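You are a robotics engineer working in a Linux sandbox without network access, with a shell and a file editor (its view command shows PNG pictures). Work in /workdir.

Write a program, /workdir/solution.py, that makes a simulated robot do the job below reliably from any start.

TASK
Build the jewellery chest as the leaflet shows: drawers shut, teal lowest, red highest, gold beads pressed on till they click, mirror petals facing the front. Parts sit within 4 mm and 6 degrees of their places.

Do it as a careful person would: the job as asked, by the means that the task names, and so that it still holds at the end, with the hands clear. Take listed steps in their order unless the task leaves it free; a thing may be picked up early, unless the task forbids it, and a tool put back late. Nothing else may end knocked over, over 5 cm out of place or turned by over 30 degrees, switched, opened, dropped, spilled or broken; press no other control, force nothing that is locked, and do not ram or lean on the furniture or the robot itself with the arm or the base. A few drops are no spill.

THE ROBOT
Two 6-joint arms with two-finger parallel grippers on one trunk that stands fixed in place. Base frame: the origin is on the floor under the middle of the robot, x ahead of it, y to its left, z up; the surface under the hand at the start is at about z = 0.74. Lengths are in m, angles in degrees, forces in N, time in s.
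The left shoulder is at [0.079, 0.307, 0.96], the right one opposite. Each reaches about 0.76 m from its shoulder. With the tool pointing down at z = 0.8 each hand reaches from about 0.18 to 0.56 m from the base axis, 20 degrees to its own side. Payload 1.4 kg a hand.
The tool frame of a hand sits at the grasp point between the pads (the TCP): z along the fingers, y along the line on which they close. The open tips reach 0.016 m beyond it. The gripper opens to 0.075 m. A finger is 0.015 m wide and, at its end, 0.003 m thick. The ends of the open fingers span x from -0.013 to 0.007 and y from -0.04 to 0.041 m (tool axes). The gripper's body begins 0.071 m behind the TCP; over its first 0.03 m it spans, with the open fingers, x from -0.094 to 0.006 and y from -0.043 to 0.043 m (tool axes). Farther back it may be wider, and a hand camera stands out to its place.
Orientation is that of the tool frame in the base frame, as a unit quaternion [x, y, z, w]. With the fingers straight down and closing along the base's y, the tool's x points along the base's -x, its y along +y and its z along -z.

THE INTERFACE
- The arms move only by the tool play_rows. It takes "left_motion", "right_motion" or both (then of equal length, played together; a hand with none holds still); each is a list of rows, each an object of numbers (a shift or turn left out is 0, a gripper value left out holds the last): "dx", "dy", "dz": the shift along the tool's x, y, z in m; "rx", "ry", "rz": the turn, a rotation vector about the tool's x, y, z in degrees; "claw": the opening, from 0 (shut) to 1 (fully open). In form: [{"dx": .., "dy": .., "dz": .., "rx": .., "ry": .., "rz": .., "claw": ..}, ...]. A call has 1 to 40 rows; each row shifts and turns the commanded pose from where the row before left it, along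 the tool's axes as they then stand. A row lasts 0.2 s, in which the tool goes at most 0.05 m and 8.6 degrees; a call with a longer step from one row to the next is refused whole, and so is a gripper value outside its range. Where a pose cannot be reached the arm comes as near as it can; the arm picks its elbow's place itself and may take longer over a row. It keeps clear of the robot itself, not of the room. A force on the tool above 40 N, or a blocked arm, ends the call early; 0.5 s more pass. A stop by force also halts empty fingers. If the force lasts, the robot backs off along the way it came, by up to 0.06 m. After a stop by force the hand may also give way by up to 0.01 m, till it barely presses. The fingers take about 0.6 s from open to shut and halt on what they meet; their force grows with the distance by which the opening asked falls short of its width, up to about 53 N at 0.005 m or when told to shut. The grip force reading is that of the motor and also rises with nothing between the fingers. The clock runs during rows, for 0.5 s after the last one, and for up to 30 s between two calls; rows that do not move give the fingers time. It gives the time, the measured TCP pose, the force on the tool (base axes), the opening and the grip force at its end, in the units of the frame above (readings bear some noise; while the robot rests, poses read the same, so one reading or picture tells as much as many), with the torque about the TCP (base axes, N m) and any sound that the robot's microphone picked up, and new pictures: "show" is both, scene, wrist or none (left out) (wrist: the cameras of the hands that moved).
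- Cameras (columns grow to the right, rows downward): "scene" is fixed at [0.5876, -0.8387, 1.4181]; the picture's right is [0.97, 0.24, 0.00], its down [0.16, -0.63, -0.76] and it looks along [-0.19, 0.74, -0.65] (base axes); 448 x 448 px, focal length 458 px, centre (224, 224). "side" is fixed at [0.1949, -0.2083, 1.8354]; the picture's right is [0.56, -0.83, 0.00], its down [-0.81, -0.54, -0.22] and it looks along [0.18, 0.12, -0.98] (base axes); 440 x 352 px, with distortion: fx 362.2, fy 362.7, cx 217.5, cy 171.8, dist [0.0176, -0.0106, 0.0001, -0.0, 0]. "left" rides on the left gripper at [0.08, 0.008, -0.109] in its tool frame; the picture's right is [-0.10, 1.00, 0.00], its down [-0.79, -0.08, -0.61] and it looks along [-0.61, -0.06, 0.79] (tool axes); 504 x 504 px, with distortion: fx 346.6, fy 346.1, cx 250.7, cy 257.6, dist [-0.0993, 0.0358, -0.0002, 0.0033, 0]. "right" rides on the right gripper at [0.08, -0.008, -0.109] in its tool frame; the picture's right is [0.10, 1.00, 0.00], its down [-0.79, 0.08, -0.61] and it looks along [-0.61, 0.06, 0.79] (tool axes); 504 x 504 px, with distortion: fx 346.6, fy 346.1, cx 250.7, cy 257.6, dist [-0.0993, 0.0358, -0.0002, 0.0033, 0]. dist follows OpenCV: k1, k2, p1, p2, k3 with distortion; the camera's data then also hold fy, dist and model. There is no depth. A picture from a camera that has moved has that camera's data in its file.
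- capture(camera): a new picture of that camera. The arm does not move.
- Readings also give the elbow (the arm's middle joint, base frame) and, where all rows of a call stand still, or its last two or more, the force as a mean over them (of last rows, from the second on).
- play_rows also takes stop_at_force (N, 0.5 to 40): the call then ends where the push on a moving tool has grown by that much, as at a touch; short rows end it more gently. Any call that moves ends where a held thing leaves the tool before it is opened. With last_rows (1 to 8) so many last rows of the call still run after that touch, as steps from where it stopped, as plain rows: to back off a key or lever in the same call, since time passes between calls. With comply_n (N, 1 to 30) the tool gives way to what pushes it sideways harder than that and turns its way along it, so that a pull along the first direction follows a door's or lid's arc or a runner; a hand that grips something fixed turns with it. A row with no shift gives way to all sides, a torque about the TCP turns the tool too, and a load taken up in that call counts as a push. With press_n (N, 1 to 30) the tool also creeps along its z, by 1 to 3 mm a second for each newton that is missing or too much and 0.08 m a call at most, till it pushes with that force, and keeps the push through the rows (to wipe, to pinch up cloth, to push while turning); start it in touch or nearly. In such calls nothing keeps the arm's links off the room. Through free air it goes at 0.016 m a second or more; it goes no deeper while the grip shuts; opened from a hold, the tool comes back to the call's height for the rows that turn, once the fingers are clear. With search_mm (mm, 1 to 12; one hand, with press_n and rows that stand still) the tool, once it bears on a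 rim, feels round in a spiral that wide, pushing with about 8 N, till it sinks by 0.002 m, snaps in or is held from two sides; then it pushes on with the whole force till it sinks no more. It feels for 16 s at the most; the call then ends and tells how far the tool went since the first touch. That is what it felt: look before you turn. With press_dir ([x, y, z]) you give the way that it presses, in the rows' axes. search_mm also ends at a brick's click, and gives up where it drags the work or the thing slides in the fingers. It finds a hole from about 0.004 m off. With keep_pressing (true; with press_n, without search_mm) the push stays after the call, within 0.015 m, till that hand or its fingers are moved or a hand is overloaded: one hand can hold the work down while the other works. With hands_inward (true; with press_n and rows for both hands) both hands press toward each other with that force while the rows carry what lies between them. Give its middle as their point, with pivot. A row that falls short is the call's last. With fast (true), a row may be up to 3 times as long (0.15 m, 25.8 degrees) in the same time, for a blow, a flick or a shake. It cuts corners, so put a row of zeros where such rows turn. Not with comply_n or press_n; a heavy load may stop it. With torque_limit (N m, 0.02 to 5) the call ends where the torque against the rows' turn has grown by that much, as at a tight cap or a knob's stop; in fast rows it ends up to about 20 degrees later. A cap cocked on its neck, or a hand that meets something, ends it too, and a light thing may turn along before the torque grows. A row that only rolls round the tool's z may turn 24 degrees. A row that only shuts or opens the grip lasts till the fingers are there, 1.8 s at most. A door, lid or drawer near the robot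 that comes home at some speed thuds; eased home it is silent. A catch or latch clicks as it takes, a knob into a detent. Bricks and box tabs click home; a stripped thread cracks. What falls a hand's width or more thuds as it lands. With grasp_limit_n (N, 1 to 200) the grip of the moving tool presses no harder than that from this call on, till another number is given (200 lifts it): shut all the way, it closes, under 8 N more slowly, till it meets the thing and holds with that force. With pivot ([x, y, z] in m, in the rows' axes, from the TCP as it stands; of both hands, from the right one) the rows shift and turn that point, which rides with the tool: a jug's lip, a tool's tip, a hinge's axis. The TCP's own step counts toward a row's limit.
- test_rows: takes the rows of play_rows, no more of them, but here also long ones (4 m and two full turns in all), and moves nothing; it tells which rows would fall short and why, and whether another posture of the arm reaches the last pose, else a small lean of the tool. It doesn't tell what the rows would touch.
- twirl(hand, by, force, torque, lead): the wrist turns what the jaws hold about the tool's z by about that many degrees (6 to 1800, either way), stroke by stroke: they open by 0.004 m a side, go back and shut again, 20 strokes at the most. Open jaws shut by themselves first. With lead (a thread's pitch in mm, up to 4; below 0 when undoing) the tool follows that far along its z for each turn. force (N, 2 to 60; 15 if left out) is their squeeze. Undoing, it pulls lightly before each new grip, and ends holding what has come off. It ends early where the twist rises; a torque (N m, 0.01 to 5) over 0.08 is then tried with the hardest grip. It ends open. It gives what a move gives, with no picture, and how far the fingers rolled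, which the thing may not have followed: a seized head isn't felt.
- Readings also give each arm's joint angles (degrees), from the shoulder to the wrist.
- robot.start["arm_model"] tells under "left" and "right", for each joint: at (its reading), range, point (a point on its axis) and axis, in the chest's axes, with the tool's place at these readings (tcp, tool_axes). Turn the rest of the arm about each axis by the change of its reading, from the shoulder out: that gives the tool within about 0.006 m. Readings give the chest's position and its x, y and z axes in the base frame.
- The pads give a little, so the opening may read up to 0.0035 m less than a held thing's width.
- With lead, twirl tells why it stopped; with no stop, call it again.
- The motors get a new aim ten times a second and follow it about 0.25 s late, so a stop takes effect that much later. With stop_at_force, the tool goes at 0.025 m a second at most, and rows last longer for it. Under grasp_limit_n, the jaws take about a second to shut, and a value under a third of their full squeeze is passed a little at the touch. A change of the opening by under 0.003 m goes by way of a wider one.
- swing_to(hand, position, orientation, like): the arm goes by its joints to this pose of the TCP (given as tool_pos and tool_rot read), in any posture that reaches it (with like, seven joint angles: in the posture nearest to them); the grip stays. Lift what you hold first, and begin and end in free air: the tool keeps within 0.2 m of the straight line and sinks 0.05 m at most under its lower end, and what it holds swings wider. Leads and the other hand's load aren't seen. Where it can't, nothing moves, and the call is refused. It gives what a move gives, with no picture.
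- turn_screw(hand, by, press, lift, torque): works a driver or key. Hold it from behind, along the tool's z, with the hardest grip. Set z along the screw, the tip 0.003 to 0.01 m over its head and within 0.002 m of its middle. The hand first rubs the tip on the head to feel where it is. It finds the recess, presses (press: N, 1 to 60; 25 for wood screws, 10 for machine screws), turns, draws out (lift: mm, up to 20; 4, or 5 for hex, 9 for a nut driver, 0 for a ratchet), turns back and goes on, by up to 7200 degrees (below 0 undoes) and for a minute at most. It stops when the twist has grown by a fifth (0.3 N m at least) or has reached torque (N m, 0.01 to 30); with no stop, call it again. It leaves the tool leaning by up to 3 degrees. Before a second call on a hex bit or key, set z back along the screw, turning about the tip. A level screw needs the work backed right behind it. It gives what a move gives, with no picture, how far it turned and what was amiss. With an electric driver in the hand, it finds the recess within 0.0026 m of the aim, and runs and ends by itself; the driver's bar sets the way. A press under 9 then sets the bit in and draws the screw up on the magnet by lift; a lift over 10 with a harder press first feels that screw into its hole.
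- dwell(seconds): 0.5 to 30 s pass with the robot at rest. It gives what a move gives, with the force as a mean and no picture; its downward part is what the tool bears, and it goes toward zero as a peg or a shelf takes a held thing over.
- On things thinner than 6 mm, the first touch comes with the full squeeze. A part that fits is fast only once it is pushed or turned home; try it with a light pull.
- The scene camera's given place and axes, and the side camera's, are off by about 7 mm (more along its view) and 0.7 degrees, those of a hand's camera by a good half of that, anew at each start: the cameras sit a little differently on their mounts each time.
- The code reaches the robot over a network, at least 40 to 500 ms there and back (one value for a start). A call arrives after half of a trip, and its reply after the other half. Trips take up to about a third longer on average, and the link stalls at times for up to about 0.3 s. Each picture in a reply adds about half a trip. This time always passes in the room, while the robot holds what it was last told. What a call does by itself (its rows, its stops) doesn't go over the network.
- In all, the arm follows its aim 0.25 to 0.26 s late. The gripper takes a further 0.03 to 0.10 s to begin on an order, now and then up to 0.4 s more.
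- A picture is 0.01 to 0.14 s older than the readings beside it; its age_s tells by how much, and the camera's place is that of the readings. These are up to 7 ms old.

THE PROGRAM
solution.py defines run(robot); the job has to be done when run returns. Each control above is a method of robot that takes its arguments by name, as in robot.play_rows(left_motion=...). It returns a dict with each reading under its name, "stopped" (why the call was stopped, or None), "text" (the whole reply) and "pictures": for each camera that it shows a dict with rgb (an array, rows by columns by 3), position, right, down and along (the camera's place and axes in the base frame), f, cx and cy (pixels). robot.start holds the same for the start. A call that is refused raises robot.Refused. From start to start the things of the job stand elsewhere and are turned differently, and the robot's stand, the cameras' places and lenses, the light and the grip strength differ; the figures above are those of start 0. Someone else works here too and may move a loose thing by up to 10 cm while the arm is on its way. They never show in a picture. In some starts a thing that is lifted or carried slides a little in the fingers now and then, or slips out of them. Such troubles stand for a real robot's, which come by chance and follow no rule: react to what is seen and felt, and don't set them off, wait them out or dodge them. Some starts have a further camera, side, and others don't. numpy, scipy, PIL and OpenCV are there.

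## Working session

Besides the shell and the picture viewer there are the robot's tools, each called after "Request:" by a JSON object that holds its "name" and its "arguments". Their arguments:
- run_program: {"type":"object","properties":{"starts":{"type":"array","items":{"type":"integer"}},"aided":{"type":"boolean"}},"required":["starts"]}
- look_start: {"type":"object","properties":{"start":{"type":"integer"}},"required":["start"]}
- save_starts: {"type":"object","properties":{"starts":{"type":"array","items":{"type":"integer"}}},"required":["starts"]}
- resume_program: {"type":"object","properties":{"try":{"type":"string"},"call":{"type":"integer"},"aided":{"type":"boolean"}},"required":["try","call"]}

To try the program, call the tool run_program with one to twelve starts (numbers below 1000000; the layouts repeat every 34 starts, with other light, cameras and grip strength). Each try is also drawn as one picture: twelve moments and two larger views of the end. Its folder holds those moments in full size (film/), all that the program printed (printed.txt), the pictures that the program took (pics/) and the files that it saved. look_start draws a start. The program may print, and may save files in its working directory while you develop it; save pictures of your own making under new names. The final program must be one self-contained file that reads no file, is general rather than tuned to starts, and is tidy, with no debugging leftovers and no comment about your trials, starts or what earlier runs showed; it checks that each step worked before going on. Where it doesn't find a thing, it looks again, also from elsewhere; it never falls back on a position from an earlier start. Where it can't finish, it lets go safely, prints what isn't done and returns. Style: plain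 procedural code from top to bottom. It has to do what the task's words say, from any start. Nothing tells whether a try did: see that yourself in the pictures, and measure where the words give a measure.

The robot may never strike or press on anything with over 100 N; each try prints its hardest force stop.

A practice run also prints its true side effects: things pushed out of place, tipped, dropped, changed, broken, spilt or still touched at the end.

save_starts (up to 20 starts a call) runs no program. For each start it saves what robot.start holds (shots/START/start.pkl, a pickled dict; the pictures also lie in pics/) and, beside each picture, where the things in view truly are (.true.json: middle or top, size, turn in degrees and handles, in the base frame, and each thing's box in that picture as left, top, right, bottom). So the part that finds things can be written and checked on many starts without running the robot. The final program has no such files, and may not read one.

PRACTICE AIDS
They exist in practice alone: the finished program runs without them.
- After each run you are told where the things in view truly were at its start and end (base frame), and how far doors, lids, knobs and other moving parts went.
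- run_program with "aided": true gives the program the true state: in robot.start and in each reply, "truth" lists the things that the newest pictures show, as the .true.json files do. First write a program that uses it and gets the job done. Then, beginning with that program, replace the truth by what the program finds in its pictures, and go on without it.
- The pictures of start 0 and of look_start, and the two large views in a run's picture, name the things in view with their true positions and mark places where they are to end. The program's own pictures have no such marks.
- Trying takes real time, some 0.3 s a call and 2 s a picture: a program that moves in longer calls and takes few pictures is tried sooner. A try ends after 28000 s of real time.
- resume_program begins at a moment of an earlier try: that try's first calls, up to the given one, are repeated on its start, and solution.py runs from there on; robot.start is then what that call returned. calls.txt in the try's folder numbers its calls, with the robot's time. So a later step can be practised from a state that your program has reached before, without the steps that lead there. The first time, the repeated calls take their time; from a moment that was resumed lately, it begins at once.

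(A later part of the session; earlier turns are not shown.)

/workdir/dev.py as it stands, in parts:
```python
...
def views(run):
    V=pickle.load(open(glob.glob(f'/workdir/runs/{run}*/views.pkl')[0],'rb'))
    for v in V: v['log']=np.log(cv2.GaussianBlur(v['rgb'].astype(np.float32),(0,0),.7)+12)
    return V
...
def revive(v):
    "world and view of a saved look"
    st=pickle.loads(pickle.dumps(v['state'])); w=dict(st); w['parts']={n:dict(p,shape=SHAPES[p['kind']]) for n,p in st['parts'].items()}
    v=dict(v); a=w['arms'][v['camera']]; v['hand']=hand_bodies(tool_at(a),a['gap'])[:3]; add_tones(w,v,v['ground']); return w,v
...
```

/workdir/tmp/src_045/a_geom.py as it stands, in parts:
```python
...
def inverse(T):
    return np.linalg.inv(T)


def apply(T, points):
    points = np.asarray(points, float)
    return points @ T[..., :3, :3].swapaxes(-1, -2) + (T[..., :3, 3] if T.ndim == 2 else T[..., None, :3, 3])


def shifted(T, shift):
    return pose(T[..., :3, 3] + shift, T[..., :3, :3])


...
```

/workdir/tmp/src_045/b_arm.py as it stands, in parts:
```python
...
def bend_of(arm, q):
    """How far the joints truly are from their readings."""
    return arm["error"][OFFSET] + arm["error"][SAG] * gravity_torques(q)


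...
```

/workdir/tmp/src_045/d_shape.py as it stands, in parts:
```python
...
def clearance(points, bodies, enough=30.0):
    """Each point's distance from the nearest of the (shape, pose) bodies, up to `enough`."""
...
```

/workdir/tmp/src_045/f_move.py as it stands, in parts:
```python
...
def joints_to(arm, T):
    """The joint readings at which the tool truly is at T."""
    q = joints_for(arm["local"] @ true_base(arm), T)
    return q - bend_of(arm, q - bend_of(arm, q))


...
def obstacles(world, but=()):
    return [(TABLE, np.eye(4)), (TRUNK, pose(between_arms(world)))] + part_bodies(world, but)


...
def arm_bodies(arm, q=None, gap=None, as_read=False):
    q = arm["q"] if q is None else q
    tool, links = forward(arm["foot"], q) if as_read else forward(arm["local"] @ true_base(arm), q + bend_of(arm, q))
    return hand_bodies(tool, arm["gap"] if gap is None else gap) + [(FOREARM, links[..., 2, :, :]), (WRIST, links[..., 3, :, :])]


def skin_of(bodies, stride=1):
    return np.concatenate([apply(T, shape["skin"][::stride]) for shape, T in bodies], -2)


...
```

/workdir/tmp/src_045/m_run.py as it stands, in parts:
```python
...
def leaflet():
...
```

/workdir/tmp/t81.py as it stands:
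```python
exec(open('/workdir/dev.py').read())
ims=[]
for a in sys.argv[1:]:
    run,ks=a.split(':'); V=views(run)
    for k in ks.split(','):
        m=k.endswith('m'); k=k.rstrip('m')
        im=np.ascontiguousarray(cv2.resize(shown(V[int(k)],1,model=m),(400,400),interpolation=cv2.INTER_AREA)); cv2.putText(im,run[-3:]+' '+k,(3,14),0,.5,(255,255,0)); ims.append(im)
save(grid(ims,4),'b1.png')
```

```bash
cd /workdir && awk '$1>=160 && $1<=237' runs/045_start329/log.txt | grep -v "fit" | cut -c1-150; python tmp/t81.py 045_start329:17m,18m,19m,20m 045_start316:17m,18m,19m,20m; python - <<'E'
exec(open('/workdir/dev.py').read())
for r in ('329','316','310'):
  V=views('045_start'+r)
  for k in (18,):
    w,v=revive(V[k]); a=w['arms']['right']; n='second side panel'; job=leaflet()[n]; print(k,a['q'],a['bias'],bend_of(a,a['q']),w['arms']['left']['q'])
    for h in (21,15,7,0):
        q=joints_to(a,shifted(job['goal'],h*Z)@inverse(w['parts'][n]['pose'])); B=arm_bodies(a,q)
        print(h,q,[round(float(clearance(skin_of([b]),obstacles(w,[n]),60).min())) for b in B],[round(float(clearance(skin_of([b]),arm_bodies(w['arms']['left']),60).min())) for b in B],apply(B[3][1],(90,0,-115)))
E
```

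```text
161 > put second side panel T[1.5 -44 22 0 0 180]
 170 stroke r [-3.3 -1.7 -4.6 0.3 0.4 0.3] 
 173 stroke r [-0.2 0.8 -1.2 0.3 0.2 0.3] 
 173 > take_aim second side panel T[1.5 -44 22 0 0 180]
  173 look#17 r UNPLACED None
  179 look#18 l  [0 1.3 0.4 0.1 0.1 0.2]
 179 > peck second side panel T[1.5 -44 22 0 0 180] 2
  182 stroke r [0 1.2 1.1 0.2 -0.1 0.1] 
  184 stroke r [0.2 -0.2 -1.1 -0.3 0.1 -0.4] 
  186 stroke r [0.8 -1 0.4 0.3 -0.5 0.1] 
  189 stroke r [-1.4 1.2 -0.2 0.1 0.1 0.3] 
  191 stroke r [-1.2 0 1 0 0.1 -0.3] 
  193 stroke r from [-1.4 -0.2 6.9] tip [8.8 2.3 6.7] F [-1.2, -1.1, 2.6]
  193 > rub right [0 0 -1] -3
  199 stroke r [0.4 -0.4 0.4 0.1 -0.1 0.1] 
  202 stroke r from [0.5 -0.2 6.5] tip [9.2 3 6.7] F [-1.5, -0.9, 3.5]
  202 > rub right [0 0 -1] -3
  205 pecked [10.8 5.2 21.6 1.8 -3 -0.5]
 205 < peck False 
 210 stroke r [0.5 0.6 -0.4 0 -0.1 -0.2] 
 210 > take_aim second side panel T[1.5 -44 22 0 0 180]
  210 look#19 r UNPLACED None
  215 look#20 l  [-0.1 0.8 1 0 0 0.1]
 215 > peck second side panel T[1.5 -44 22 0 0 180] 3
  218 stroke r [-0.4 -1.3 -0.6 -0.2 -0.1 -0.1] 
  220 stroke r [0.3 1.4 -1 0.2 0.2 0.1] 
  223 stroke r [0.5 -0.7 -0.4 -0.2 0.2 -0.2] 
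  225 stroke r from [0.2 -1.1 5.6] tip [4.1 3.8 1.2] F [-0.6, -0.3, 1.6]
  225 > rub right [0 0 -1] -3
  231 stroke r [0 -0.2 -0.9 0.2 -0.1 0.1] 
  234 stroke r from [0.1 0.1 5.2] tip [1.6 -0.5 -4.3] F [1.4, -0.8, 2.6]
  234 > rub right [0 0 -1] -3
  236 pecked [0.8 -0.1 3.1 0.3 -0.2 0.1]
 236 > drive second side panel T[1.5 -44 22 0 0 180] 0
  236 shove 5.09
18 [ 33.21  26.42  34.36 -43.71 -31.21   8.58] [ 0.03 -0.13 -0.7   0.3  -0.38 -0.17] [-0.02  0.65  0.03  1.91 -0.01  2.17] [-32.21  22.58  24.81  -5.79  -0.12   0.47]
21 [ 33.38  29.13  34.97 -47.3  -32.1    8.49] [42, 60, 54, 57, 60, 60] [34, 60, 57, 60, 60, 35] [-157.21  -44.07   81.04]
15 [ 33.39  30.21  35.17 -48.57 -32.11   8.49] [42, 60, 53, 57, 60, 60] [33, 60, 57, 60, 60, 34] [-157.22  -44.08   75.05]
7 [ 33.41  31.68  35.39 -50.25 -32.13   8.5 ] [42, 60, 53, 50, 60, 60] [38, 60, 57, 60, 60, 33] [-157.22  -44.08   67.05]
0 [ 33.42  32.99  35.53 -51.69 -32.14   8.5 ] [42, 60, 53, 43, 60, 60] [42, 60, 57, 60, 60, 33] [-157.22  -44.08   60.05]
18 [ 40.57  31.48  25.12 -38.71 -41.36  12.19] [-0.05 -0.36 -0.29  0.18 -0.17 -0.12] [-0.2   0.31  0.5   1.6   3.61  0.92] [-20.68   4.29  39.22  -5.57 -13.77  16.08]
21 [ 40.55  33.92  25.59 -41.53 -41.58  12.31] [42, 60, 53, 57, 60, 60] [60, 60, 60, 60, 60, 39] [-156.37  -44.08   80.3 ]
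15 [ 40.57  34.89  25.78 -42.68 -41.59  12.32] [42, 60, 53, 57, 60, 60] [60, 60, 60, 60, 60, 40] [-156.37  -44.08   74.31]
7 [ 40.58  36.2   25.99 -44.19 -41.61  12.33] [42, 60, 53, 49, 60, 60] [60, 60, 60, 60, 60, 42] [-156.37  -44.08   66.31]
0 [ 40.6   37.38  26.12 -45.49 -41.62  12.33] [42, 60, 53, 42, 60, 60] [60, 60, 60, 60, 60, 44] [-156.38  -44.09   59.31]
18 [ 19.96  20.15  45.99 -51.5  -20.71   0.54] [-0.24  0.21 -0.59 -0.21  0.01 -0.27] [-0.07  0.7   0.17  1.84  2.05  5.72] [-41.95  26.01  16.    -3.29   1.74  -2.23]
21 [ 20.15  23.41  46.32 -55.2  -21.04   0.35] [42, 60, 54, 57, 60, 60] [57, 60, 60, 60, 60, 33] [-157.12  -44.05   80.94]
15 [ 20.17  24.69  46.52 -56.69 -21.05   0.35] [42, 60, 53, 56, 60, 60] [56, 60, 60, 60, 60, 33] [-157.12  -44.05   74.94]
7 [ 20.18  26.45  46.73 -58.64 -21.07   0.36] [42, 60, 53, 50, 60, 60] [54, 60, 60, 60, 60, 34] [-157.12  -44.05   66.95]
0 [ 20.2   28.01  46.87 -60.34 -21.08   0.36] [42, 60, 53, 43, 60, 60] [52, 60, 60, 60, 60, 35] [-157.13  -44.05   59.95]
```

View /workdir/tmp/b1.png

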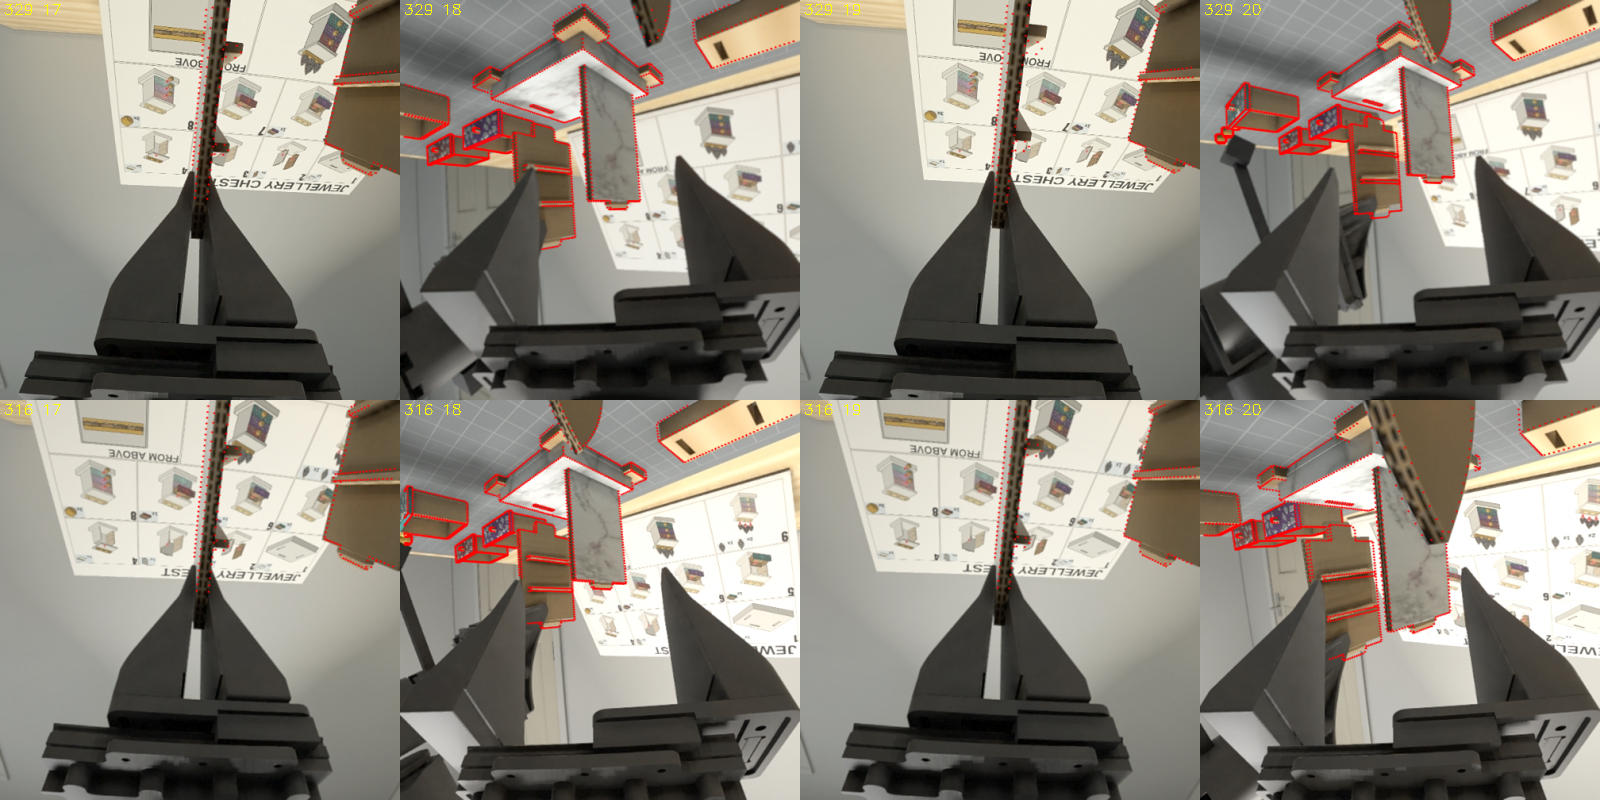

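```bash
cd /workdir && ls -t tmp/*.py | head -40 | tr '\n' ' '; grep -l "drop" tmp/*.py; cat src/h_fit.py; sed -n 1,62p src/d_shape.py
```

```text
tmp/t95.py tmp/t94.py tmp/blind.py tmp/devlog.py tmp/e3.py tmp/t93.py tmp/e2.py tmp/t92.py tmp/e1.py tmp/t91.py tmp/t90.py tmp/t85.py tmp/t84.py tmp/t83.py tmp/t82.py tmp/t81.py tmp/t80.py tmp/t79.py tmp/t78.py tmp/beadstat.py tmp/t77.py tmp/t76.py tmp/x40s.py tmp/x40.py tmp/beadstat2.py tmp/t75.py tmp/t74.py tmp/t73.py tmp/paths.py tmp/t72.py tmp/t71.py tmp/t70.py tmp/t66.py tmp/t65.py tmp/t64.py tmp/groups.py tmp/drop1.py tmp/blind_extra.py tmp/e44.py tmp/t63.py 

# ---------------------------------------------------------------- fitting shapes to pictures

# A pose's score is the share of its edges on contrast, plus this much for the right colours
# next to them, less this much for each squared standard deviation from where it was expected.
COLOUR_WEIGHT, DOUBT_WEIGHT = 0.5, 0.005


def strength(change):
    """The size of a change in the logarithms of red, green and blue; that of hue counts more."""
    light = change.mean(-1)
    return np.sqrt(light ** 2 + 3 * ((change - light[..., None]) ** 2).sum(-1))


def edge_evidence(view, shape, T, pivot, screens, steps):
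    """For each point on the shape's visible edges: how a nudge about the pivot moves it across the
    edge, and at the given steps (pixels) across, the picture's contrast and how well the colours next to it fit."""
    eye, edges = view["pose"][:3, 3], shape["edges"] @ T[:3, :3].T
    points = edges[:, 0] + T[:3, 3]
    facing = (edges[:, 2:] * unit(eye - points)[:, None]).sum(2) > 0.02
    use = (facing[:, 0] != facing[:, 1]) | (facing.all(1) & ((edges[:, 2] * edges[:, 3]).sum(1) < 0.65))
    use &= in_picture(view, pixels_of(view, points), 5) & ((points - eye) @ view["pose"][:3, 2] > 25)
    use[use] = ~(hidden(points[use], eye, [(shape, T)], -0.2) | hidden(points[use], eye, screens, 1.2))
    points, edges, facing, colours = points[use], edges[use], facing[use], shape["edge colours"][use]
    pixels = pixels_of(view, points)
    slopes = np.stack([pixels_of(view, points + 0.1 * axis) - pixels for axis in (X, Y, Z)], 2) / 0.1
    along = (slopes @ edges[:, 1, :, None])[..., 0]
    long_enough = length(along) > 0.25 * np.abs(slopes).max((1, 2))
    along = unit(along + 1e-9)
    across = along[:, ::-1] * [-1, 1]
    by_shift = (across[:, None] @ slopes)[:, 0]
    A = np.c_[by_shift, np.radians(cross(points - pivot, by_shift))]
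    line = pixels[:, None] + steps[:, None] * across[:, None]
    tones = np.array([[sample(view["log"], line + (a * across + b * along)[:, None]) for b in (-2, 0, 2)] for a in (-0.7, 0.7)])
    contrast = np.maximum(strength((tones[1] - tones[0]).mean(0)) - 0.25 * strength((tones[:, 2] - tones[:, 0]).mean(0)), 0)
    fitting = np.zeros_like(contrast)
    for k in (0, 1):
        inward = (unit(cross(cross(edges[:, 3 - k], edges[:, 2 + k]), edges[:, 2 + k])) * by_shift).sum(1)
        inside, outside = (line + (offset[:, None] * across)[:, None] for offset in (np.clip(2 * inward, -2, 2), -2 * np.sign(inward)))
        for colour in set(colours[:, k]) & set(view.get("like", ())):
            rows = (colours[:, k] == colour) & facing[:, k]
            within, beyond = (sample(view["like"][colour], spots[rows]) for spots in (inside, outside))
            fitting[rows] += np.where(facing[rows, 1 - k, None], within / 2, within - beyond / 2)
    return A[long_enough], contrast[long_enough], fitting[long_enough], pixels[long_enough]


def crests(contrast):
    """Contrast scaled to 0 .. 1 where it peaks across the edge, 0 elsewhere."""
    return (contrast >= ndimage.maximum_filter1d(contrast, 5, axis=1)) * contrast ** 2 / (contrast ** 2 + 0.05 ** 2)


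def shares_of(A, doubt):
    """Weights of the edge points: more for those that alone tell of some nudge."""
    pull = (A @ np.linalg.solve(np.eye(6) + doubt @ A.T @ A * 5 / len(A), doubt) * A).sum(1)
    pull = 1 + np.minimum(pull / pull.mean(), 6)
    return pull / pull.sum()


def rough_steps(A, contrast, fitting, steps, doubt, offset, width):
    """Distinct nudges with high scores, the best first, by a random search that narrows from `width` pixels to one.

    The offset is the nudge already made."""
    chance, peaks, shares = np.random.default_rng(0), crests(contrast), shares_of(A, doubt)
    values, vectors = np.linalg.eigh(doubt)
    root, pitch = vectors * np.sqrt(np.maximum(values, 1e-9)), steps[1] - steps[0]
    A, centre, best = A @ root, np.linalg.solve(root, offset), np.zeros((1, 6))
    for blur in np.geomspace(width, 1, 2 + int(2.3 * np.log(width))):
        span, pull = 1.5 * blur / pitch, A * np.sqrt(shares)[:, None]
        kernel = -(np.arange(-int(span), int(span) + 1) / (span + 0.1)) ** 2
        table = ndimage.grey_dilation(peaks, structure=kernel[None], mode="nearest") + COLOUR_WEIGHT * fitting
        spread = np.linalg.cholesky(np.linalg.inv(np.eye(6) + pull.T @ pull / (1.2 * blur) ** 2))
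        if blur == width and not offset.any():
            spread = 1.2 * np.eye(6)
        tried = np.vstack([best, best[chance.integers(len(best), size=1500)] + chance.normal(size=(1500, 6)) @ spread.T])
        index = np.clip(((tried @ A.T - steps[0]) / pitch + 0.5).astype(int), 0, len(steps) - 1)
        scores = table[np.arange(len(A)), index] @ shares - DOUBT_WEIGHT * ((tried + centre) ** 2).sum(1)
        tried, best = tried[np.argsort(-scores)[:300]], []
        while len(tried) and len(best) < 30:
            best.append(tried[0])
            tried = tried[length((tried - tried[0]) @ pull.T) > (blur / 2 if blur > 1.01 else 2)]
        best = np.array(best)
    return best @ root.T


def settle(evidence, guess, T, doubt, views):
    """From a rough pose to the nearest good one: its score, the pose, and the share of its edges that show."""
    wide, near = np.arange(-14, 14, 0.7), np.arange(-4, 4.1, 0.5)
    for width in (None, 2, 1.5, 1.2):
        A, contrast, fitting = evidence(T, near if width else wide)
        if len(A) < 12:
            return -np.inf, guess, 0.0
        if width is None:
            T = nudged(T, rough_steps(A, contrast, fitting, wide, doubt, difference(T, guess), 2.3)[0])
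            continue
        peaks, rows = crests(contrast), np.arange(len(A))
        index = (peaks * np.sqrt(contrast) * np.exp(-0.5 * (near / width) ** 2))[:, 1:-1].argmax(1) + 1
        before, peak, after = (contrast[rows, index + k] for k in (-1, 0, 1))
        miss = near[index] + 0.5 * np.clip(0.5 * (after - before) / np.maximum(2 * peak - before - after, 1e-6), -1, 1)
        step, offset, peaks = np.zeros(6), difference(T, guess), peaks[rows, index]
        for _ in range(3):
            trust = peaks / (1 + ((miss - A @ step) / (0.5 * width)) ** 2) ** 2 * min(1, 20 * views / len(A)) / 0.5 ** 2
            H = A.T @ (A * trust[:, None])
            step = np.linalg.solve(np.eye(6) + doubt @ H, doubt @ (A.T @ (trust * miss) + H @ offset)) - offset
        T = nudged(T, step)
    shares, miss, offset = shares_of(A, doubt), miss - A @ step, difference(T, guess)
    score = shares @ (peaks * np.maximum(1 - (miss / 2) ** 2, 0) + COLOUR_WEIGHT * fitting[:, len(near) // 2])
    return score - DOUBT_WEIGHT * offset @ np.linalg.pinv(doubt) @ offset, T, shares @ ((np.abs(miss) < 1.2) & (peaks > 0.3))


def fit_bodies(sights, bodies, doubt):
    """Moves the (shape, pose) bodies as one, within the doubt about the first, till their edges meet the pictures'.

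    sights are (view, screening bodies) pairs.  Gives the first body's pose, and the share of the edges that show there."""
    def evidence(T, steps):
        moved = [(shape, T @ inverse(guess) @ each) for shape, each in bodies]
        found = [edge_evidence(view, *body, T[:3, 3], screens + moved[:i] + moved[i + 1:], steps)
                 for view, screens in sights for i, body in enumerate(moved)]
        return [np.vstack(column) for column in zip(*found)][:3]

    guess = bodies[0][1]
    A = evidence(guess, np.zeros(1))[0]
    if len(A) < 12:
        return guess, 0.0
    spread = np.sqrt((A @ doubt * A).sum(1))
    reach = np.clip(4 + 3 * spread.max(), 6, 80)
    steps = np.arange(-reach, reach, 0.7)
    rough = rough_steps(*evidence(guess, steps), steps, doubt, np.zeros(6), max(1.5, 0.45 * spread.mean()))
    return max((settle(evidence, guess, nudged(guess, step), doubt, len(sights)) for step in rough[:3]), key=lambda each: each[0])[1:]


# ---------------------------------------------------------------- shapes made of convex pieces

def box(x, y, z):
    return np.array([[a, b, c] for a in x for b in y for c in z], float)


def plate(outline, y):
    """An outline of (half width, height) pairs, mirrored in x, between two values of y."""
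    return np.array([[side * half, b, z] for half, z in outline for side in (-1, 1) for b in y], float)


def lathed(outline, sides=16):
    """An outline of (radius, height) pairs, turned about z."""
    angles = np.arange(sides) * 2 * np.pi / sides
    return np.array([[r * np.cos(a), r * np.sin(a), z] for r, z in outline for a in angles])


def spaced(a, b, step):
    count = max(1, int(round(length(b - a) / step)))
    return a + (np.arange(count)[:, None] + 0.5) / count * (b - a)


def colour_of(colour, normal):
    """A piece that is "faced" is so on its two broad sides, one with a "mirror" on its front; the rest is plain card."""
    return "card" if {"faced": abs(normal[1]), "mirror": -normal[1]}.get(colour, 1) < 0.9 else colour


def new_shape(pieces, marks=(), step=3.0):
    """Planes, edge points and face points of (colour, corners) pieces; marks are openings on faces.

    A row of edges holds a point, the edge's direction, and the normals of the two faces there."""
    planes, edges, faces = [], [], []
    for colour, corners in list(pieces) + list(marks):
        hull = ConvexHull(corners)
        normals, own = hull.equations[:, :3], np.unique(hull.equations.round(5) + 0.0, axis=0)
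        planes.append(own)
        for i, triangle in enumerate(hull.simplices):
            for k, j in enumerate(hull.neighbors[i]):
                a, b = corners[np.delete(triangle, k)]
                if j > i and normals[i] @ normals[j] < 0.999 and length(b - a) > 0.8:
                    colours = [colour_of(colour, normal) for normal in normals[[i, j]]]
                    edges += [(len(planes) - 1, colours, [p, unit(b - a), normals[i], normals[j]]) for p in spaced(a, b, step)]
        for plane in own if len(planes) <= len(pieces) else []:
            rim = corners[np.abs(corners @ plane[:3] + plane[3]) < 0.01]
            u = unit(rim[1] - rim[0])
            axes = np.array([u, cross(plane[:3], u)])
            low, high = ((rim - rim[0]) @ axes.T).min(0), ((rim - rim[0]) @ axes.T).max(0)
            spots = np.stack(np.meshgrid(*[spaced(low[[k]], high[[k]], 2 * step) for k in (0, 1)]), -1).reshape(-1, 2)
            spots = rim[0] + spots @ axes
            spots = spots[(spots @ own[:, :3].T + own[:, 3]).max(1) < 0.01]
            faces += [(colour_of(colour, plane), [p, plane[:3]]) for p in (spots if len(spots) else [rim.mean(0)])]
    most = max(map(len, planes))
    corners = np.vstack([corners for _, corners in pieces])
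    shape = {"planes": np.array([np.resize(own, (most, 4)) for own in planes[:len(pieces)]]),
             "pieces": [each for _, each in pieces], "corners": corners, "low": corners.min(0), "high": corners.max(0)}
    owner, colours, edges = (np.array(column) for column in zip(*edges))
    across = 0.3 * (edges[:, 2] - edges[:, 3])
    bare = np.minimum(distance_to(shape, edges[:, 0] + across), distance_to(shape, edges[:, 0] - across)) > 0.001
    bare |= (owner >= len(pieces)) & (distance_to(shape, edges[:, 0]) > 0.01)
    shape["edges"], shape["edge colours"] = edges[bare], colours[bare]
```

```bash
cd /workdir && wc -l src/*.py && cat src/i_find.py
```

```text
    86 src/a_geom.py
   127 src/b_arm.py
   122 src/c_view.py
   106 src/d_shape.py
    86 src/e_parts.py
   279 src/f_move.py
   163 src/g_look.py
   129 src/h_fit.py
   154 src/i_find.py
    56 src/j_survey.py
   181 src/k_plan.py
   494 src/l_act.py
    92 src/m_run.py
  2075 total


# ---------------------------------------------------------------- finding parts

def spread_doubt(part, shift, height, tilt, spin):
    """A doubt about a part's pose; a bead's turn hardly shows, so it is left alone unless the bead may lie on its side."""
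    turns = np.array([tilt, tilt, spin]) * ((0, 0, 3 * part["fallen"]) if part["kind"] == "bead" else 1)
    return np.diag(np.r_[shift, shift, height, turns] ** 2)


def resting_poses(shape):
    """The poses in which a shape lies steadily on the board, the upright one first."""
    if shape is SHAPES["bead"]:
        on_side = [pose(Z * 8.85, turn(Z * yaw) @ turn(Y * 90)) for yaw in range(0, 360, 30)]
        return [pose(Z * 7.5), pose(Z * 7.5, turn(Y * 180))] + on_side
    hull, centre, poses = ConvexHull(shape["corners"]), centre_of(shape), []
    a, b, c = shape["corners"][hull.simplices.T]
    for plane in hull.equations[np.argsort(-length(cross(b - a, c - a)))]:
        height, R = -(plane[:3] @ centre + plane[3]), Rotation.align_vectors([-Z], [plane[:3]])[0].as_matrix()
        corners = (shape["corners"] - centre) @ R.T
        footing = corners[corners[:, 2] < 1 - height, :2]
        if -ConvexHull(footing, qhull_options="QJ").equations[:, 2].max() > 0.3 * height:
            if all(T[2, :3] @ R[2] < 0.995 for T in poses):
                poses.append(pose(Z * height - R @ centre, R))
    return sorted(poses, key=lambda T: -T[2, 2])


def colour_match(view, shape, poses, free):
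    """For each pose: how well the faces' colours show in the picture's free parts, and how much of them is in view."""
    eyes = apply(inverse(poses), view["pose"][None, :3, 3])
    scores, shares, areas = [], [], []
    for colour in np.unique(shape["face colours"]):
        faces = shape["faces"][shape["face colours"] == colour]
        count, faces = len(faces), faces[np.random.default_rng(0).permutation(len(faces))[:90]]
        facing = np.maximum((unit(eyes - faces[:, 0]) * faces[:, 1]).sum(2), 0) + 1e-6
        if len(poses) == 1:
            facing = facing * ~hidden(faces[:, 0] + 0.3 * faces[:, 1], eyes[0, 0], [(shape, np.eye(4))], 0) + 1e-6
        pixels = pixels_of(view, apply(poses, faces[:, 0]))
        seen = facing * in_picture(view, pixels) * sample(free, pixels)
        scores.append(((seen * sample(view["like"][colour], pixels)).sum(1) + 0.2 * (facing - seen).sum(1)) / facing.sum(1))
        shares.append(seen.sum(1) / facing.sum(1))
        areas.append(np.sqrt(count * facing.mean(1)))
    weights = np.array(areas) / np.sum(areas, 0)
    return np.prod((np.array(scores) + 0.002) ** weights, 0), (weights * shares).sum(0)


def search(world, view, name, middle):
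    """Distinct poses on the board, around the middle, at which the part's colours show; the best few."""
    part, chance = world["parts"][name], np.random.default_rng(0)
    shape = part["shape"]
    free, size = 1 - silhouette(view, screens_in(world, view, [name])), length(shape["high"] - shape["low"])
    # The table around the board has the colour of card.
    rows, columns = np.nonzero(view["like"]["card"] > 0.3)
    free[rows, columns] *= on_board(view, np.c_[columns, rows], -3)[1]
    rows, columns = np.mgrid[:free.shape[0]:6, :free.shape[1]:6]
    on_table = on_board(view, np.c_[columns.ravel(), rows.ravel()], (40, 110 if name == "top" else 30))[1]
    free *= cv2.resize(on_table.reshape(rows.shape).astype(np.float32), free.shape[::-1])
    step, yaws = min(size / 6, 14), np.arange(0, 360, 20 if size > 40 else 360)
    x, y, yaw = (each.ravel() for each in np.meshgrid(*[middle[k] + np.arange(-150, 151, step) for k in (0, 1)], yaws))
    places = np.c_[x, y, 0 * x, 0 * x, 0 * x, yaw]
    places = places[(x > -250) & (x < 115) & in_picture(view, pixels_of(view, places[:, :3]), -1.2 * size / 2)]
    found, rests = [], resting_poses(shape)[:None if part["fallen"] else 1]
    for rest in rests[:1 if part["kind"] == "bead" else None] if len(places) else []:
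        rough = colour_match(view, shape, nudged(np.eye(4), places) @ rest, free)[0]
        for _ in range(4):
            best = places[[rough.argmax()]]
            rough[(length(places[:, :2] - best[0, :2]) < size / 2) & (np.cos(np.radians(places[:, 5] - best[0, 5])) > 0.5)] = 0
            for spread in (1, 0.5, 0.25):
                noise = spread * chance.normal(size=(300, 6)) * (step / 2, step / 2, 0, 0, 0, 10)
                tried = np.vstack([best, best[chance.integers(len(best), size=300)] + noise])
                scores = colour_match(view, shape, nudged(np.eye(4), tried) @ rest, free)[0]
                best = tried[np.argsort(-scores)[:8]]
            found.append((scores.max(), nudged(np.eye(4), best[0]) @ rest))
    found = [T for score, T in sorted(found, key=lambda each: -each[0])[:8] if score > 0.4]
    if found and part["kind"] == "bead" and part["fallen"]:
        # Colour does not tell how a bead lies.
        return [shifted(rest, found[0][:3, 3] * (1, 1, 0)) for rest in rests]
    return found


def refit(world, view, name, doubt, T=None):
    """Fits a free part to the view.  Gives its pose, how well its edges and colours bear that out, and the share of it in view."""
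    part, screens = world["parts"][name], screens_in(world, view, [name])
    T, support = fit_bodies([(view, screens)], [(part["shape"], part["pose"] if T is None else T)], doubt)
    colour, share = np.ravel(colour_match(view, part["shape"], T[None], 1 - silhouette(view, screens)))
    off_colour = share > 0.15 and colour - 0.2 * (1 - share) < 0.28 * share
    return T, support - off_colour * (0.3 if part["kind"] == "bead" else 0.15), share


def recognise(world, view, name, middle):
    """Looks in the view for a part, where it is taken to be and around the middle.  Tells whether it showed.

    A part that turns up only partly in view is not yet sure.  One that has fallen may lie anyhow, and lean on things."""
    part, found = world["parts"][name], [(0, None, False)]
    if part["known"]:
        T, support, share = refit(world, view, name, spread_doubt(part, 2.5, 1, 1.5, 2))
        found = [(support - 0.1 * part["fallen"], T, share > 0.4 or not part["fallen"])]
    for guess in search(world, view, name, middle) if middle is not None and (found[0][0] < 0.75 or part["fallen"]) else []:
        for height, tilt, odds in ((0, 0, 0.05), (3, 7, 0.15)) if part["fallen"] else ((1.5, 2.5, 0.05),):
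            T, support, share = refit(world, view, name, spread_doubt(part, 4, height, tilt, 5), guess)
            found.append((support - odds - max(0.5 - share, 0), T, share > 0.8))
    support, T, sure = max(found, key=lambda each: each[0])
    if support > 0.55:
        part.update(pose=T, known=True, sure=sure)
    return support > 0.55


def bore_shows(view, T):
    """Above zero if a bead's bore faces the camera and shows as a dark spot, below zero if it should but does not."""
    rings = apply(T, lathed([(0.5, -7.5), (5.4, -7.5)]))
    middle, rim = np.median(sample(view["log"], pixels_of(view, rings))[:, 0].reshape(2, -1), 1)
    return (T[:3, 2] @ unit(T[:3, 3] - view["pose"][:3, 3]) > 0.3) * (min(rim - middle, 0.6) - 0.25)


def study_bead(world, hand, name):
    """Finds out how a fallen bead lies: from above by its outline, then from one end by its bore."""
    part, sights, wishes = world["parts"][name], [], {"steep": 85}
    for _ in range(2):
        view = look_at(world, hand, part["pose"][:3, 3] + box((-10, 10), (-10, 10), (0,)), distance=160, but=[name], **wishes)
        if view:
            sights.append((view, screens_in(world, view, [name])))
            fits = [fit_bodies(sights, [(part["shape"], shifted(rest, part["pose"][:3, 3] * (1, 1, 0)))], spread_doubt(part, 2, 0, 0, 4))
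                    for rest in resting_poses(part["shape"])]
            part["pose"] = max(fits, key=lambda fit: fit[1] + sum(bore_shows(each, fit[0]) for each, _ in sights))[0]
        wishes = {"steep": 35, "along": part["pose"][:3, 2]} if abs(part["pose"][2, 2]) < 0.5 else {"steep": 45}


def find(world, name):
    """Looks for a part where it was last, then ever farther around, from changing sides.  Notes what else shows."""
    part = world["parts"][name]
    middle = (part["shape"]["low"] + part["shape"]["high"]) / 2
    last = apply(part["pose"], middle)
    spots = sorted((np.array([x, y, 10.0]) for x in (-140, 20) for y in range(-420, 421, 140)), key=lambda spot: length(spot - last))
    glimpsed = False
    for count, spot in enumerate([last, last] + spots):
        spot = apply(part["pose"], middle) if glimpsed else spot
        targets = outline_near(world, [name], spot) if glimpsed else spot + box((-50, 0, 50), (-50, 0, 50), (0,))
        nearer = min(HANDS, key=lambda hand: length(true_base(world["arms"][hand])[:3, 3] - spot))
        for hand in (nearer, OTHER[nearer])[::-1 if count == 1 and not glimpsed else 1]:
            view = park(world, OTHER[hand]) and look_at(world, hand, targets, steep=60, distance=250, but=[name])
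            if view:
                break
        part["fallen"] |= count > 4 and not glimpsed
        glimpsed = view and recognise(world, view, name, spot)
        if glimpsed and part["sure"]:
            for other, each in world["parts"].items():
                place = each["pose"][:3, 3]
                if not (each["sure"] or each["holder"]) and in_picture(view, pixels_of(view, place), 40):
                    recognise(world, view, other, None if each["known"] else place)
            if part["kind"] == "bead" and part["fallen"]:
                study_bead(world, hand, name)
            return True
    part["known"] = False
    return False
```

```bash
cd /workdir && cat src/k_plan.py
```

```text
# ---------------------------------------------------------------- choosing grasps

BACK_OFF = pose(-Z * 45)
HOVER = 22
# Depth and cost of the pinches, straight or aslant, that take a plate which lies flat.
FLAT = ((15.2, 60), (16.7, 75))
# The hand as a few balls, (x, z, radius) in the tool frame, for a first guess at whether two hands fit.
HAND_BALLS = np.array([(0, 9, 8), (-6, -5, 14), (-15, -25, 23), (-28, -48, 34), (-66, -68, 40), (-20, -72, 40),
                       (-44, -125, 42), (-44, -185, 48), (45, -118, 16), (90, -115, 24)], float)


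def pinches_of(kind):
    """Places to pinch a part: point, closing axis, width, the spot (x, z) of the pads that meets the point, cost."""
    if kind in ("side", "back"):
        spots = [(0, 95, 0), (-24, 95, 0.5), (24, 95, 0.5), (-24, 52, 0.5), (24, 52, 0.5), (-24, 14, 1), (24, 14, 1), (0, 12, 1)]
        return ([((x, 0, z), Y, 5, (0.5, 0), cost) for x, z, cost in spots] + [((0, 0, 112), X, 29, (x, 8), 25) for x in (4.5, 5.5, 6.5)]
                + [((0, 0, -7), X, 29, (1.5, 11), 60)] + [((0, 0, -7), X, 29, (x, depth), cost) for x in (1.5, -2.8) for depth, cost in FLAT])
    if kind == "top":
        rim = [(-35, -30), (-35, 0), (-35, 30), (-20, -43), (-20, 43)]
        return ([((18, y, 17), X, 18, (0.5, depth), abs(y) / 40) for y in (-30, 0, 30) for depth in (11, 13)]
                + [((x, y, 5.5), Z, 11, (0.5, 2), 1 + abs(y) / 40) for x, y in rim])
    if kind == "bead":
        return [((0, 0, 0), Y, 17.5, (x, 12.3), abs(x - 0.5) / 3) for x in (-2.2, 0.5, 3.3)]
    if kind in ("tall", "short"):
        height = SHAPES[kind]["high"][2]
        spots = [(0, 0, 1.5), (0, 0.45, 0), (0, 0.7, 0.5), (0, 0.82, 1.5), (-0.15, 0.5, 1), (0.15, 0.5, 1)]
        return ([((x * height, 0, z * height), Y, 5.5, (0.5, 7), cost) for x, z, cost in spots]
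                + [((0, 0, z * height), X, width * height, (0.5, depth), cost)
                   for z, width, depth, cost in [(0.29, 0.617, 8, 5), (0.52, 0.585, 8, 6)] + [(0.29, 0.617, *each) for each in FLAT]])
    peg = [((-10, 0, 16.5), turn(roll * X) @ Y, 6, (x, 11.5), abs(roll) / 30) for roll in (-60, -30, 0, 30, 60) for x in (-4.5, 5.5)]
    return peg + [((x, side * 38.5, z), Y, 3, (0.5, 10), 4) for side in (-1, 1) for x, z in ((18, 24), (21, 29))]


def grasps_for(world, part):
    """Tool poses on a part, with their widths and costs: its pinches at every angle that it leaves free.

    Beads and drawers are taken from above, unless they have fallen."""
    kind = part["kind"]
    small = kind in ("bead", "teal", "purple", "red")
    key = "grasps", kind, small and not part["fallen"]
    if key not in world:
        grasps = []
        for point, axis, width, (x, z), cost in pinches_of(kind):
            for y in (axis, -axis):
                for along in turn(np.arange(0, 360, 7.5 if small else 15)[:, None] * axis) @ (Y if axis[0] else X):
                    G = pose(point, np.c_[cross(y, along), y, along]) @ pose((-x, 0, -z))
                    hands = hand_bodies(G, width + 5) + [finger for shift in (2.5 * (width < 4) * X, -12 * Z)
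                                                         for finger in hand_bodies(G @ pose(shift), width + 26)[1:3]]
                    if (along[2] < -0.35 or not key[2]) and distance_to(SHAPES[kind], skin_of(hands)).min() > 0.8:
                        grasps.append((G, width, cost))
        world[key] = [np.array(column, float) for column in zip(*grasps)]
    return world[key]


def spins_of(kind):
    """The turns that leave a part as it is."""
    return pose(R=turn(np.arange(0, 360, {"bead": 15, "back": 180}.get(kind, 360))[:, None] * Z))


def posture_cost(arm, q):
    margin = joint_margin(arm, q).min(0)
    barred = sum(8 * np.exp(-(length(q - each).min(0) / 20) ** 2) for each in arm["barred"])
    return np.where(margin > 1.5, np.maximum(14 - margin, 0) / 4 + barred, np.inf)


def crowding(spare):
    """The cost of having so little room."""
    return np.where(spare > 1.5, np.maximum(7 - spare, 0) ** 2 / 2, np.inf)


def opening_at(arm, q, width, bodies):
    """How wide the fingers are best opened around a part of this width in these postures, and the room left then."""
    spare = [room(arm, q, width + extra, bodies).min() for extra in (22, 14, 8)]
    best = np.argmax(np.minimum(spare, (6, 4.5, 3)) + (0.2, 0.1, 0))
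    return width + (22, 14, 8)[best], spare[best]


def meeting(world, name, giver, held, taken, widths):
    """Joint angles for the giver at which the part can change from the one grasp to the other."""
    one, two, chance, count = world["arms"][giver], world["arms"][OTHER[giver]], world["chance"], 1500
    R = hand_turns(chance, (-30, 110) if giver == "right" else (-110, 30), (0, 110), (-115, 115), count)
    giving = pose(between_arms(world) + chance.uniform((230, -90, -70), (390, 90, 60), (count, 3)), R)
    taking = giving @ inverse(held) @ taken
    q, p = (joints_to(arm, np.stack([T, T @ BACK_OFF])) for arm, T in ((one, giving), (two, taking)))
    cost = posture_cost(one, q) + posture_cost(two, p) + length(q[0] - one["q"]) / 100 + np.abs(p[0, :, 5]) / 100
    cost += np.maximum(np.abs(p[1, :, 0]) - 60, 0) / 10 + np.maximum(-190 - giving[:, 0, 3], 0) / 30
    cost[joint_margin(two, p).min(0) < 8] = np.inf
    bodies, load = obstacles(world, [name]), [(world["parts"][name]["shape"], inverse(held))]
    for i in [i for i in np.argsort(cost)[:25] if cost[i] < 6]:
        if min(room(two, p[:, i], widths[1] + 26, arm_bodies(one, q[0, i], widths[0])).min(),
               room(one, q[:, i], widths[0] + 22, arm_bodies(two, p[0, i], widths[1])).min()) < 7:
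            return None
        if min(leeway(two, p[:, i], one, q[0, i]).min(), room(one, q[:, i], widths[0] + 22, bodies, load).min() - 15,
               room(two, p[:, i], widths[1] + 26, bodies).min() - 15) > 10:
            return q[0, i]
    return None


def cheapest_chain(starts, swaps, ends):
    """The (hand, grasp) steps, with up to three changes of hand, that cost least in all."""
    best = np.inf, None
    for hand in HANDS:
        value, came = starts[hand], []
        for _ in range(4):
            total = value + ends[hand]
            if total.min() < best[0]:
                chain = [(hand, total.argmin())]
                for origin in came[::-1]:
                    chain.insert(0, (OTHER[chain[0][0]], origin[chain[0][1]]))
                best = total.min(), chain
            through = value[:, None] + swaps[hand]
            value, came, hand = through.min(0), came + [through.argmin(0)], OTHER[hand]
    return best[1]


def plan(world, name, job):
    """How the part gets from where it is to the goal: a list of steps, each with a hand and its grasp.

    The first step has the part's pose to pick it at, later ones a meeting, the last one the goal as turned.
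    Where there is no way to the goal, the last step lacks it, and the part is only to be laid down better."""
    part, arms, way = world["parts"][name], world["arms"], job["way"]
    goal = shifted(job["goal"], -job["short"] * way)
    (grasps, widths, costs), spins, bodies = grasps_for(world, part), spins_of(part["kind"]), obstacles(world, [name])
    if part["holder"]:
        grasps = np.concatenate([grasps, inverse(part["pose"])[None]])
        widths, costs = np.r_[widths, arms[part["holder"]]["gap"]], np.r_[costs, 0]
    poses = {"pick": pose_of(world, name) @ spins, "put": goal @ spins}
    lever = length(cross(grasps[:, :3, 3] - centre_of(part["shape"]), way @ goal[:3, :3]))
    joints, cost, guessed, costs = {}, {}, {}, {hand: costs / 2 for hand in HANDS}
    for step in part["tried"]:
        costs[step["hand"]] += 2 * np.exp(-length(difference(grasps, step["grasp"]) / np.repeat((12, 25), 3)) ** 2)
    miss = (job["goal"] - poses["pick"][0])[:3, 3]
    out = (miss @ way - job["entry"] - 12) * way if length(cross(miss, way)) < 12 and miss @ way < job["entry"] + 5 else 32 * Z
    outside = (job["short"] - job["entry"]) * way
    for end, clear in (("pick", [out]), ("put", [outside - 14 * way, outside + job["aside"] - (HOVER + 3) * way])):
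        T = poses[end][:, None] @ grasps
        outline = np.array([np.vstack([apply(P, shape["corners"]) for shape, P in hand_bodies(np.eye(4), width + 8)]) for width in widths])
        guessed[end] = crowding(clearance(apply(T, outline), bodies, 8).min(-1))
        for hand in HANDS:
            joints[end, hand] = joints_to(arms[hand], np.stack([T @ BACK_OFF, T] + [shifted(T, shift) for shift in clear]))
            cost[end, hand] = guessed[end] + posture_cost(arms[hand], joints[end, hand]) + costs[hand]
            cost[end, hand] += (1 + T[..., 2, 2]) / 2 + (lever / 20 if end == "put" else 0)
            if end == "pick" and part["holder"]:
                cost[end, hand] = np.where((np.arange(len(grasps)) == len(grasps) - 1) & (hand == part["holder"]), 0, np.inf)[None]
    balls = apply(grasps, HAND_BALLS[:, :2] @ [X, Z]).astype(np.float32)
    apart = np.min([length(balls[:, None, k] - balls[None, :, m]) - HAND_BALLS[k, 2] - HAND_BALLS[m, 2]
                    for k in range(len(HAND_BALLS)) for m in range(len(HAND_BALLS))], 0)
    swaps = {hand: np.where(apart > 6, 4 + np.maximum(30 - apart, 0) / 10 + costs[OTHER[hand]], np.inf) for hand in HANDS}
    checked, laying = {}, 200 + 25 * grasps[:, 2, 2]
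    for count in range(750):
        ends = {hand: np.minimum(cost["put", hand].min(0) + np.where(count < 600, 0, np.inf), laying) for hand in HANDS}
        chain = cheapest_chain({hand: cost["pick", hand].min(0) for hand in HANDS}, swaps, ends)
        if chain is None:
            break
        steps = [{"hand": hand, "grasp": grasps[i], "width": widths[i], "out": out} for hand, i in chain]
        for end, k in (("put", -1), ("pick", 0))[:1 if part["holder"] else 2]:
            hand, i = chain[k]
            spin = cost[end, hand][:, i].argmin()
            if end == "put" and ends[hand][i] == laying[i]:
                continue
            if (end, hand, spin, i) not in checked:
                q = joints[end, hand][:, spin, i]
                opening, spare = opening_at(arms[hand], q[:2], widths[i], bodies)
                spare = min(spare, room(arms[hand], q[1:], widths[i], bodies).min())
                cost[end, hand][spin, i] += max(crowding(spare) - guessed[end][spin, i], 0) + (widths[i] + 22 - opening) / 7
                checked[end, hand, spin, i] = True
                break
            steps[k][end] = poses[end][spin]
        else:
            for step, (hand, i), (_, j) in zip(steps[1:], chain, chain[1:]):
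                if (hand, i, j) not in checked:
                    checked[hand, i, j] = meeting(world, name, hand, grasps[i], grasps[j], widths[[i, j]])
                step["meeting"] = checked[hand, i, j]
                if step["meeting"] is None:
                    swaps[hand][i, j] = np.inf
                    break
            else:
                return steps
    return None
```

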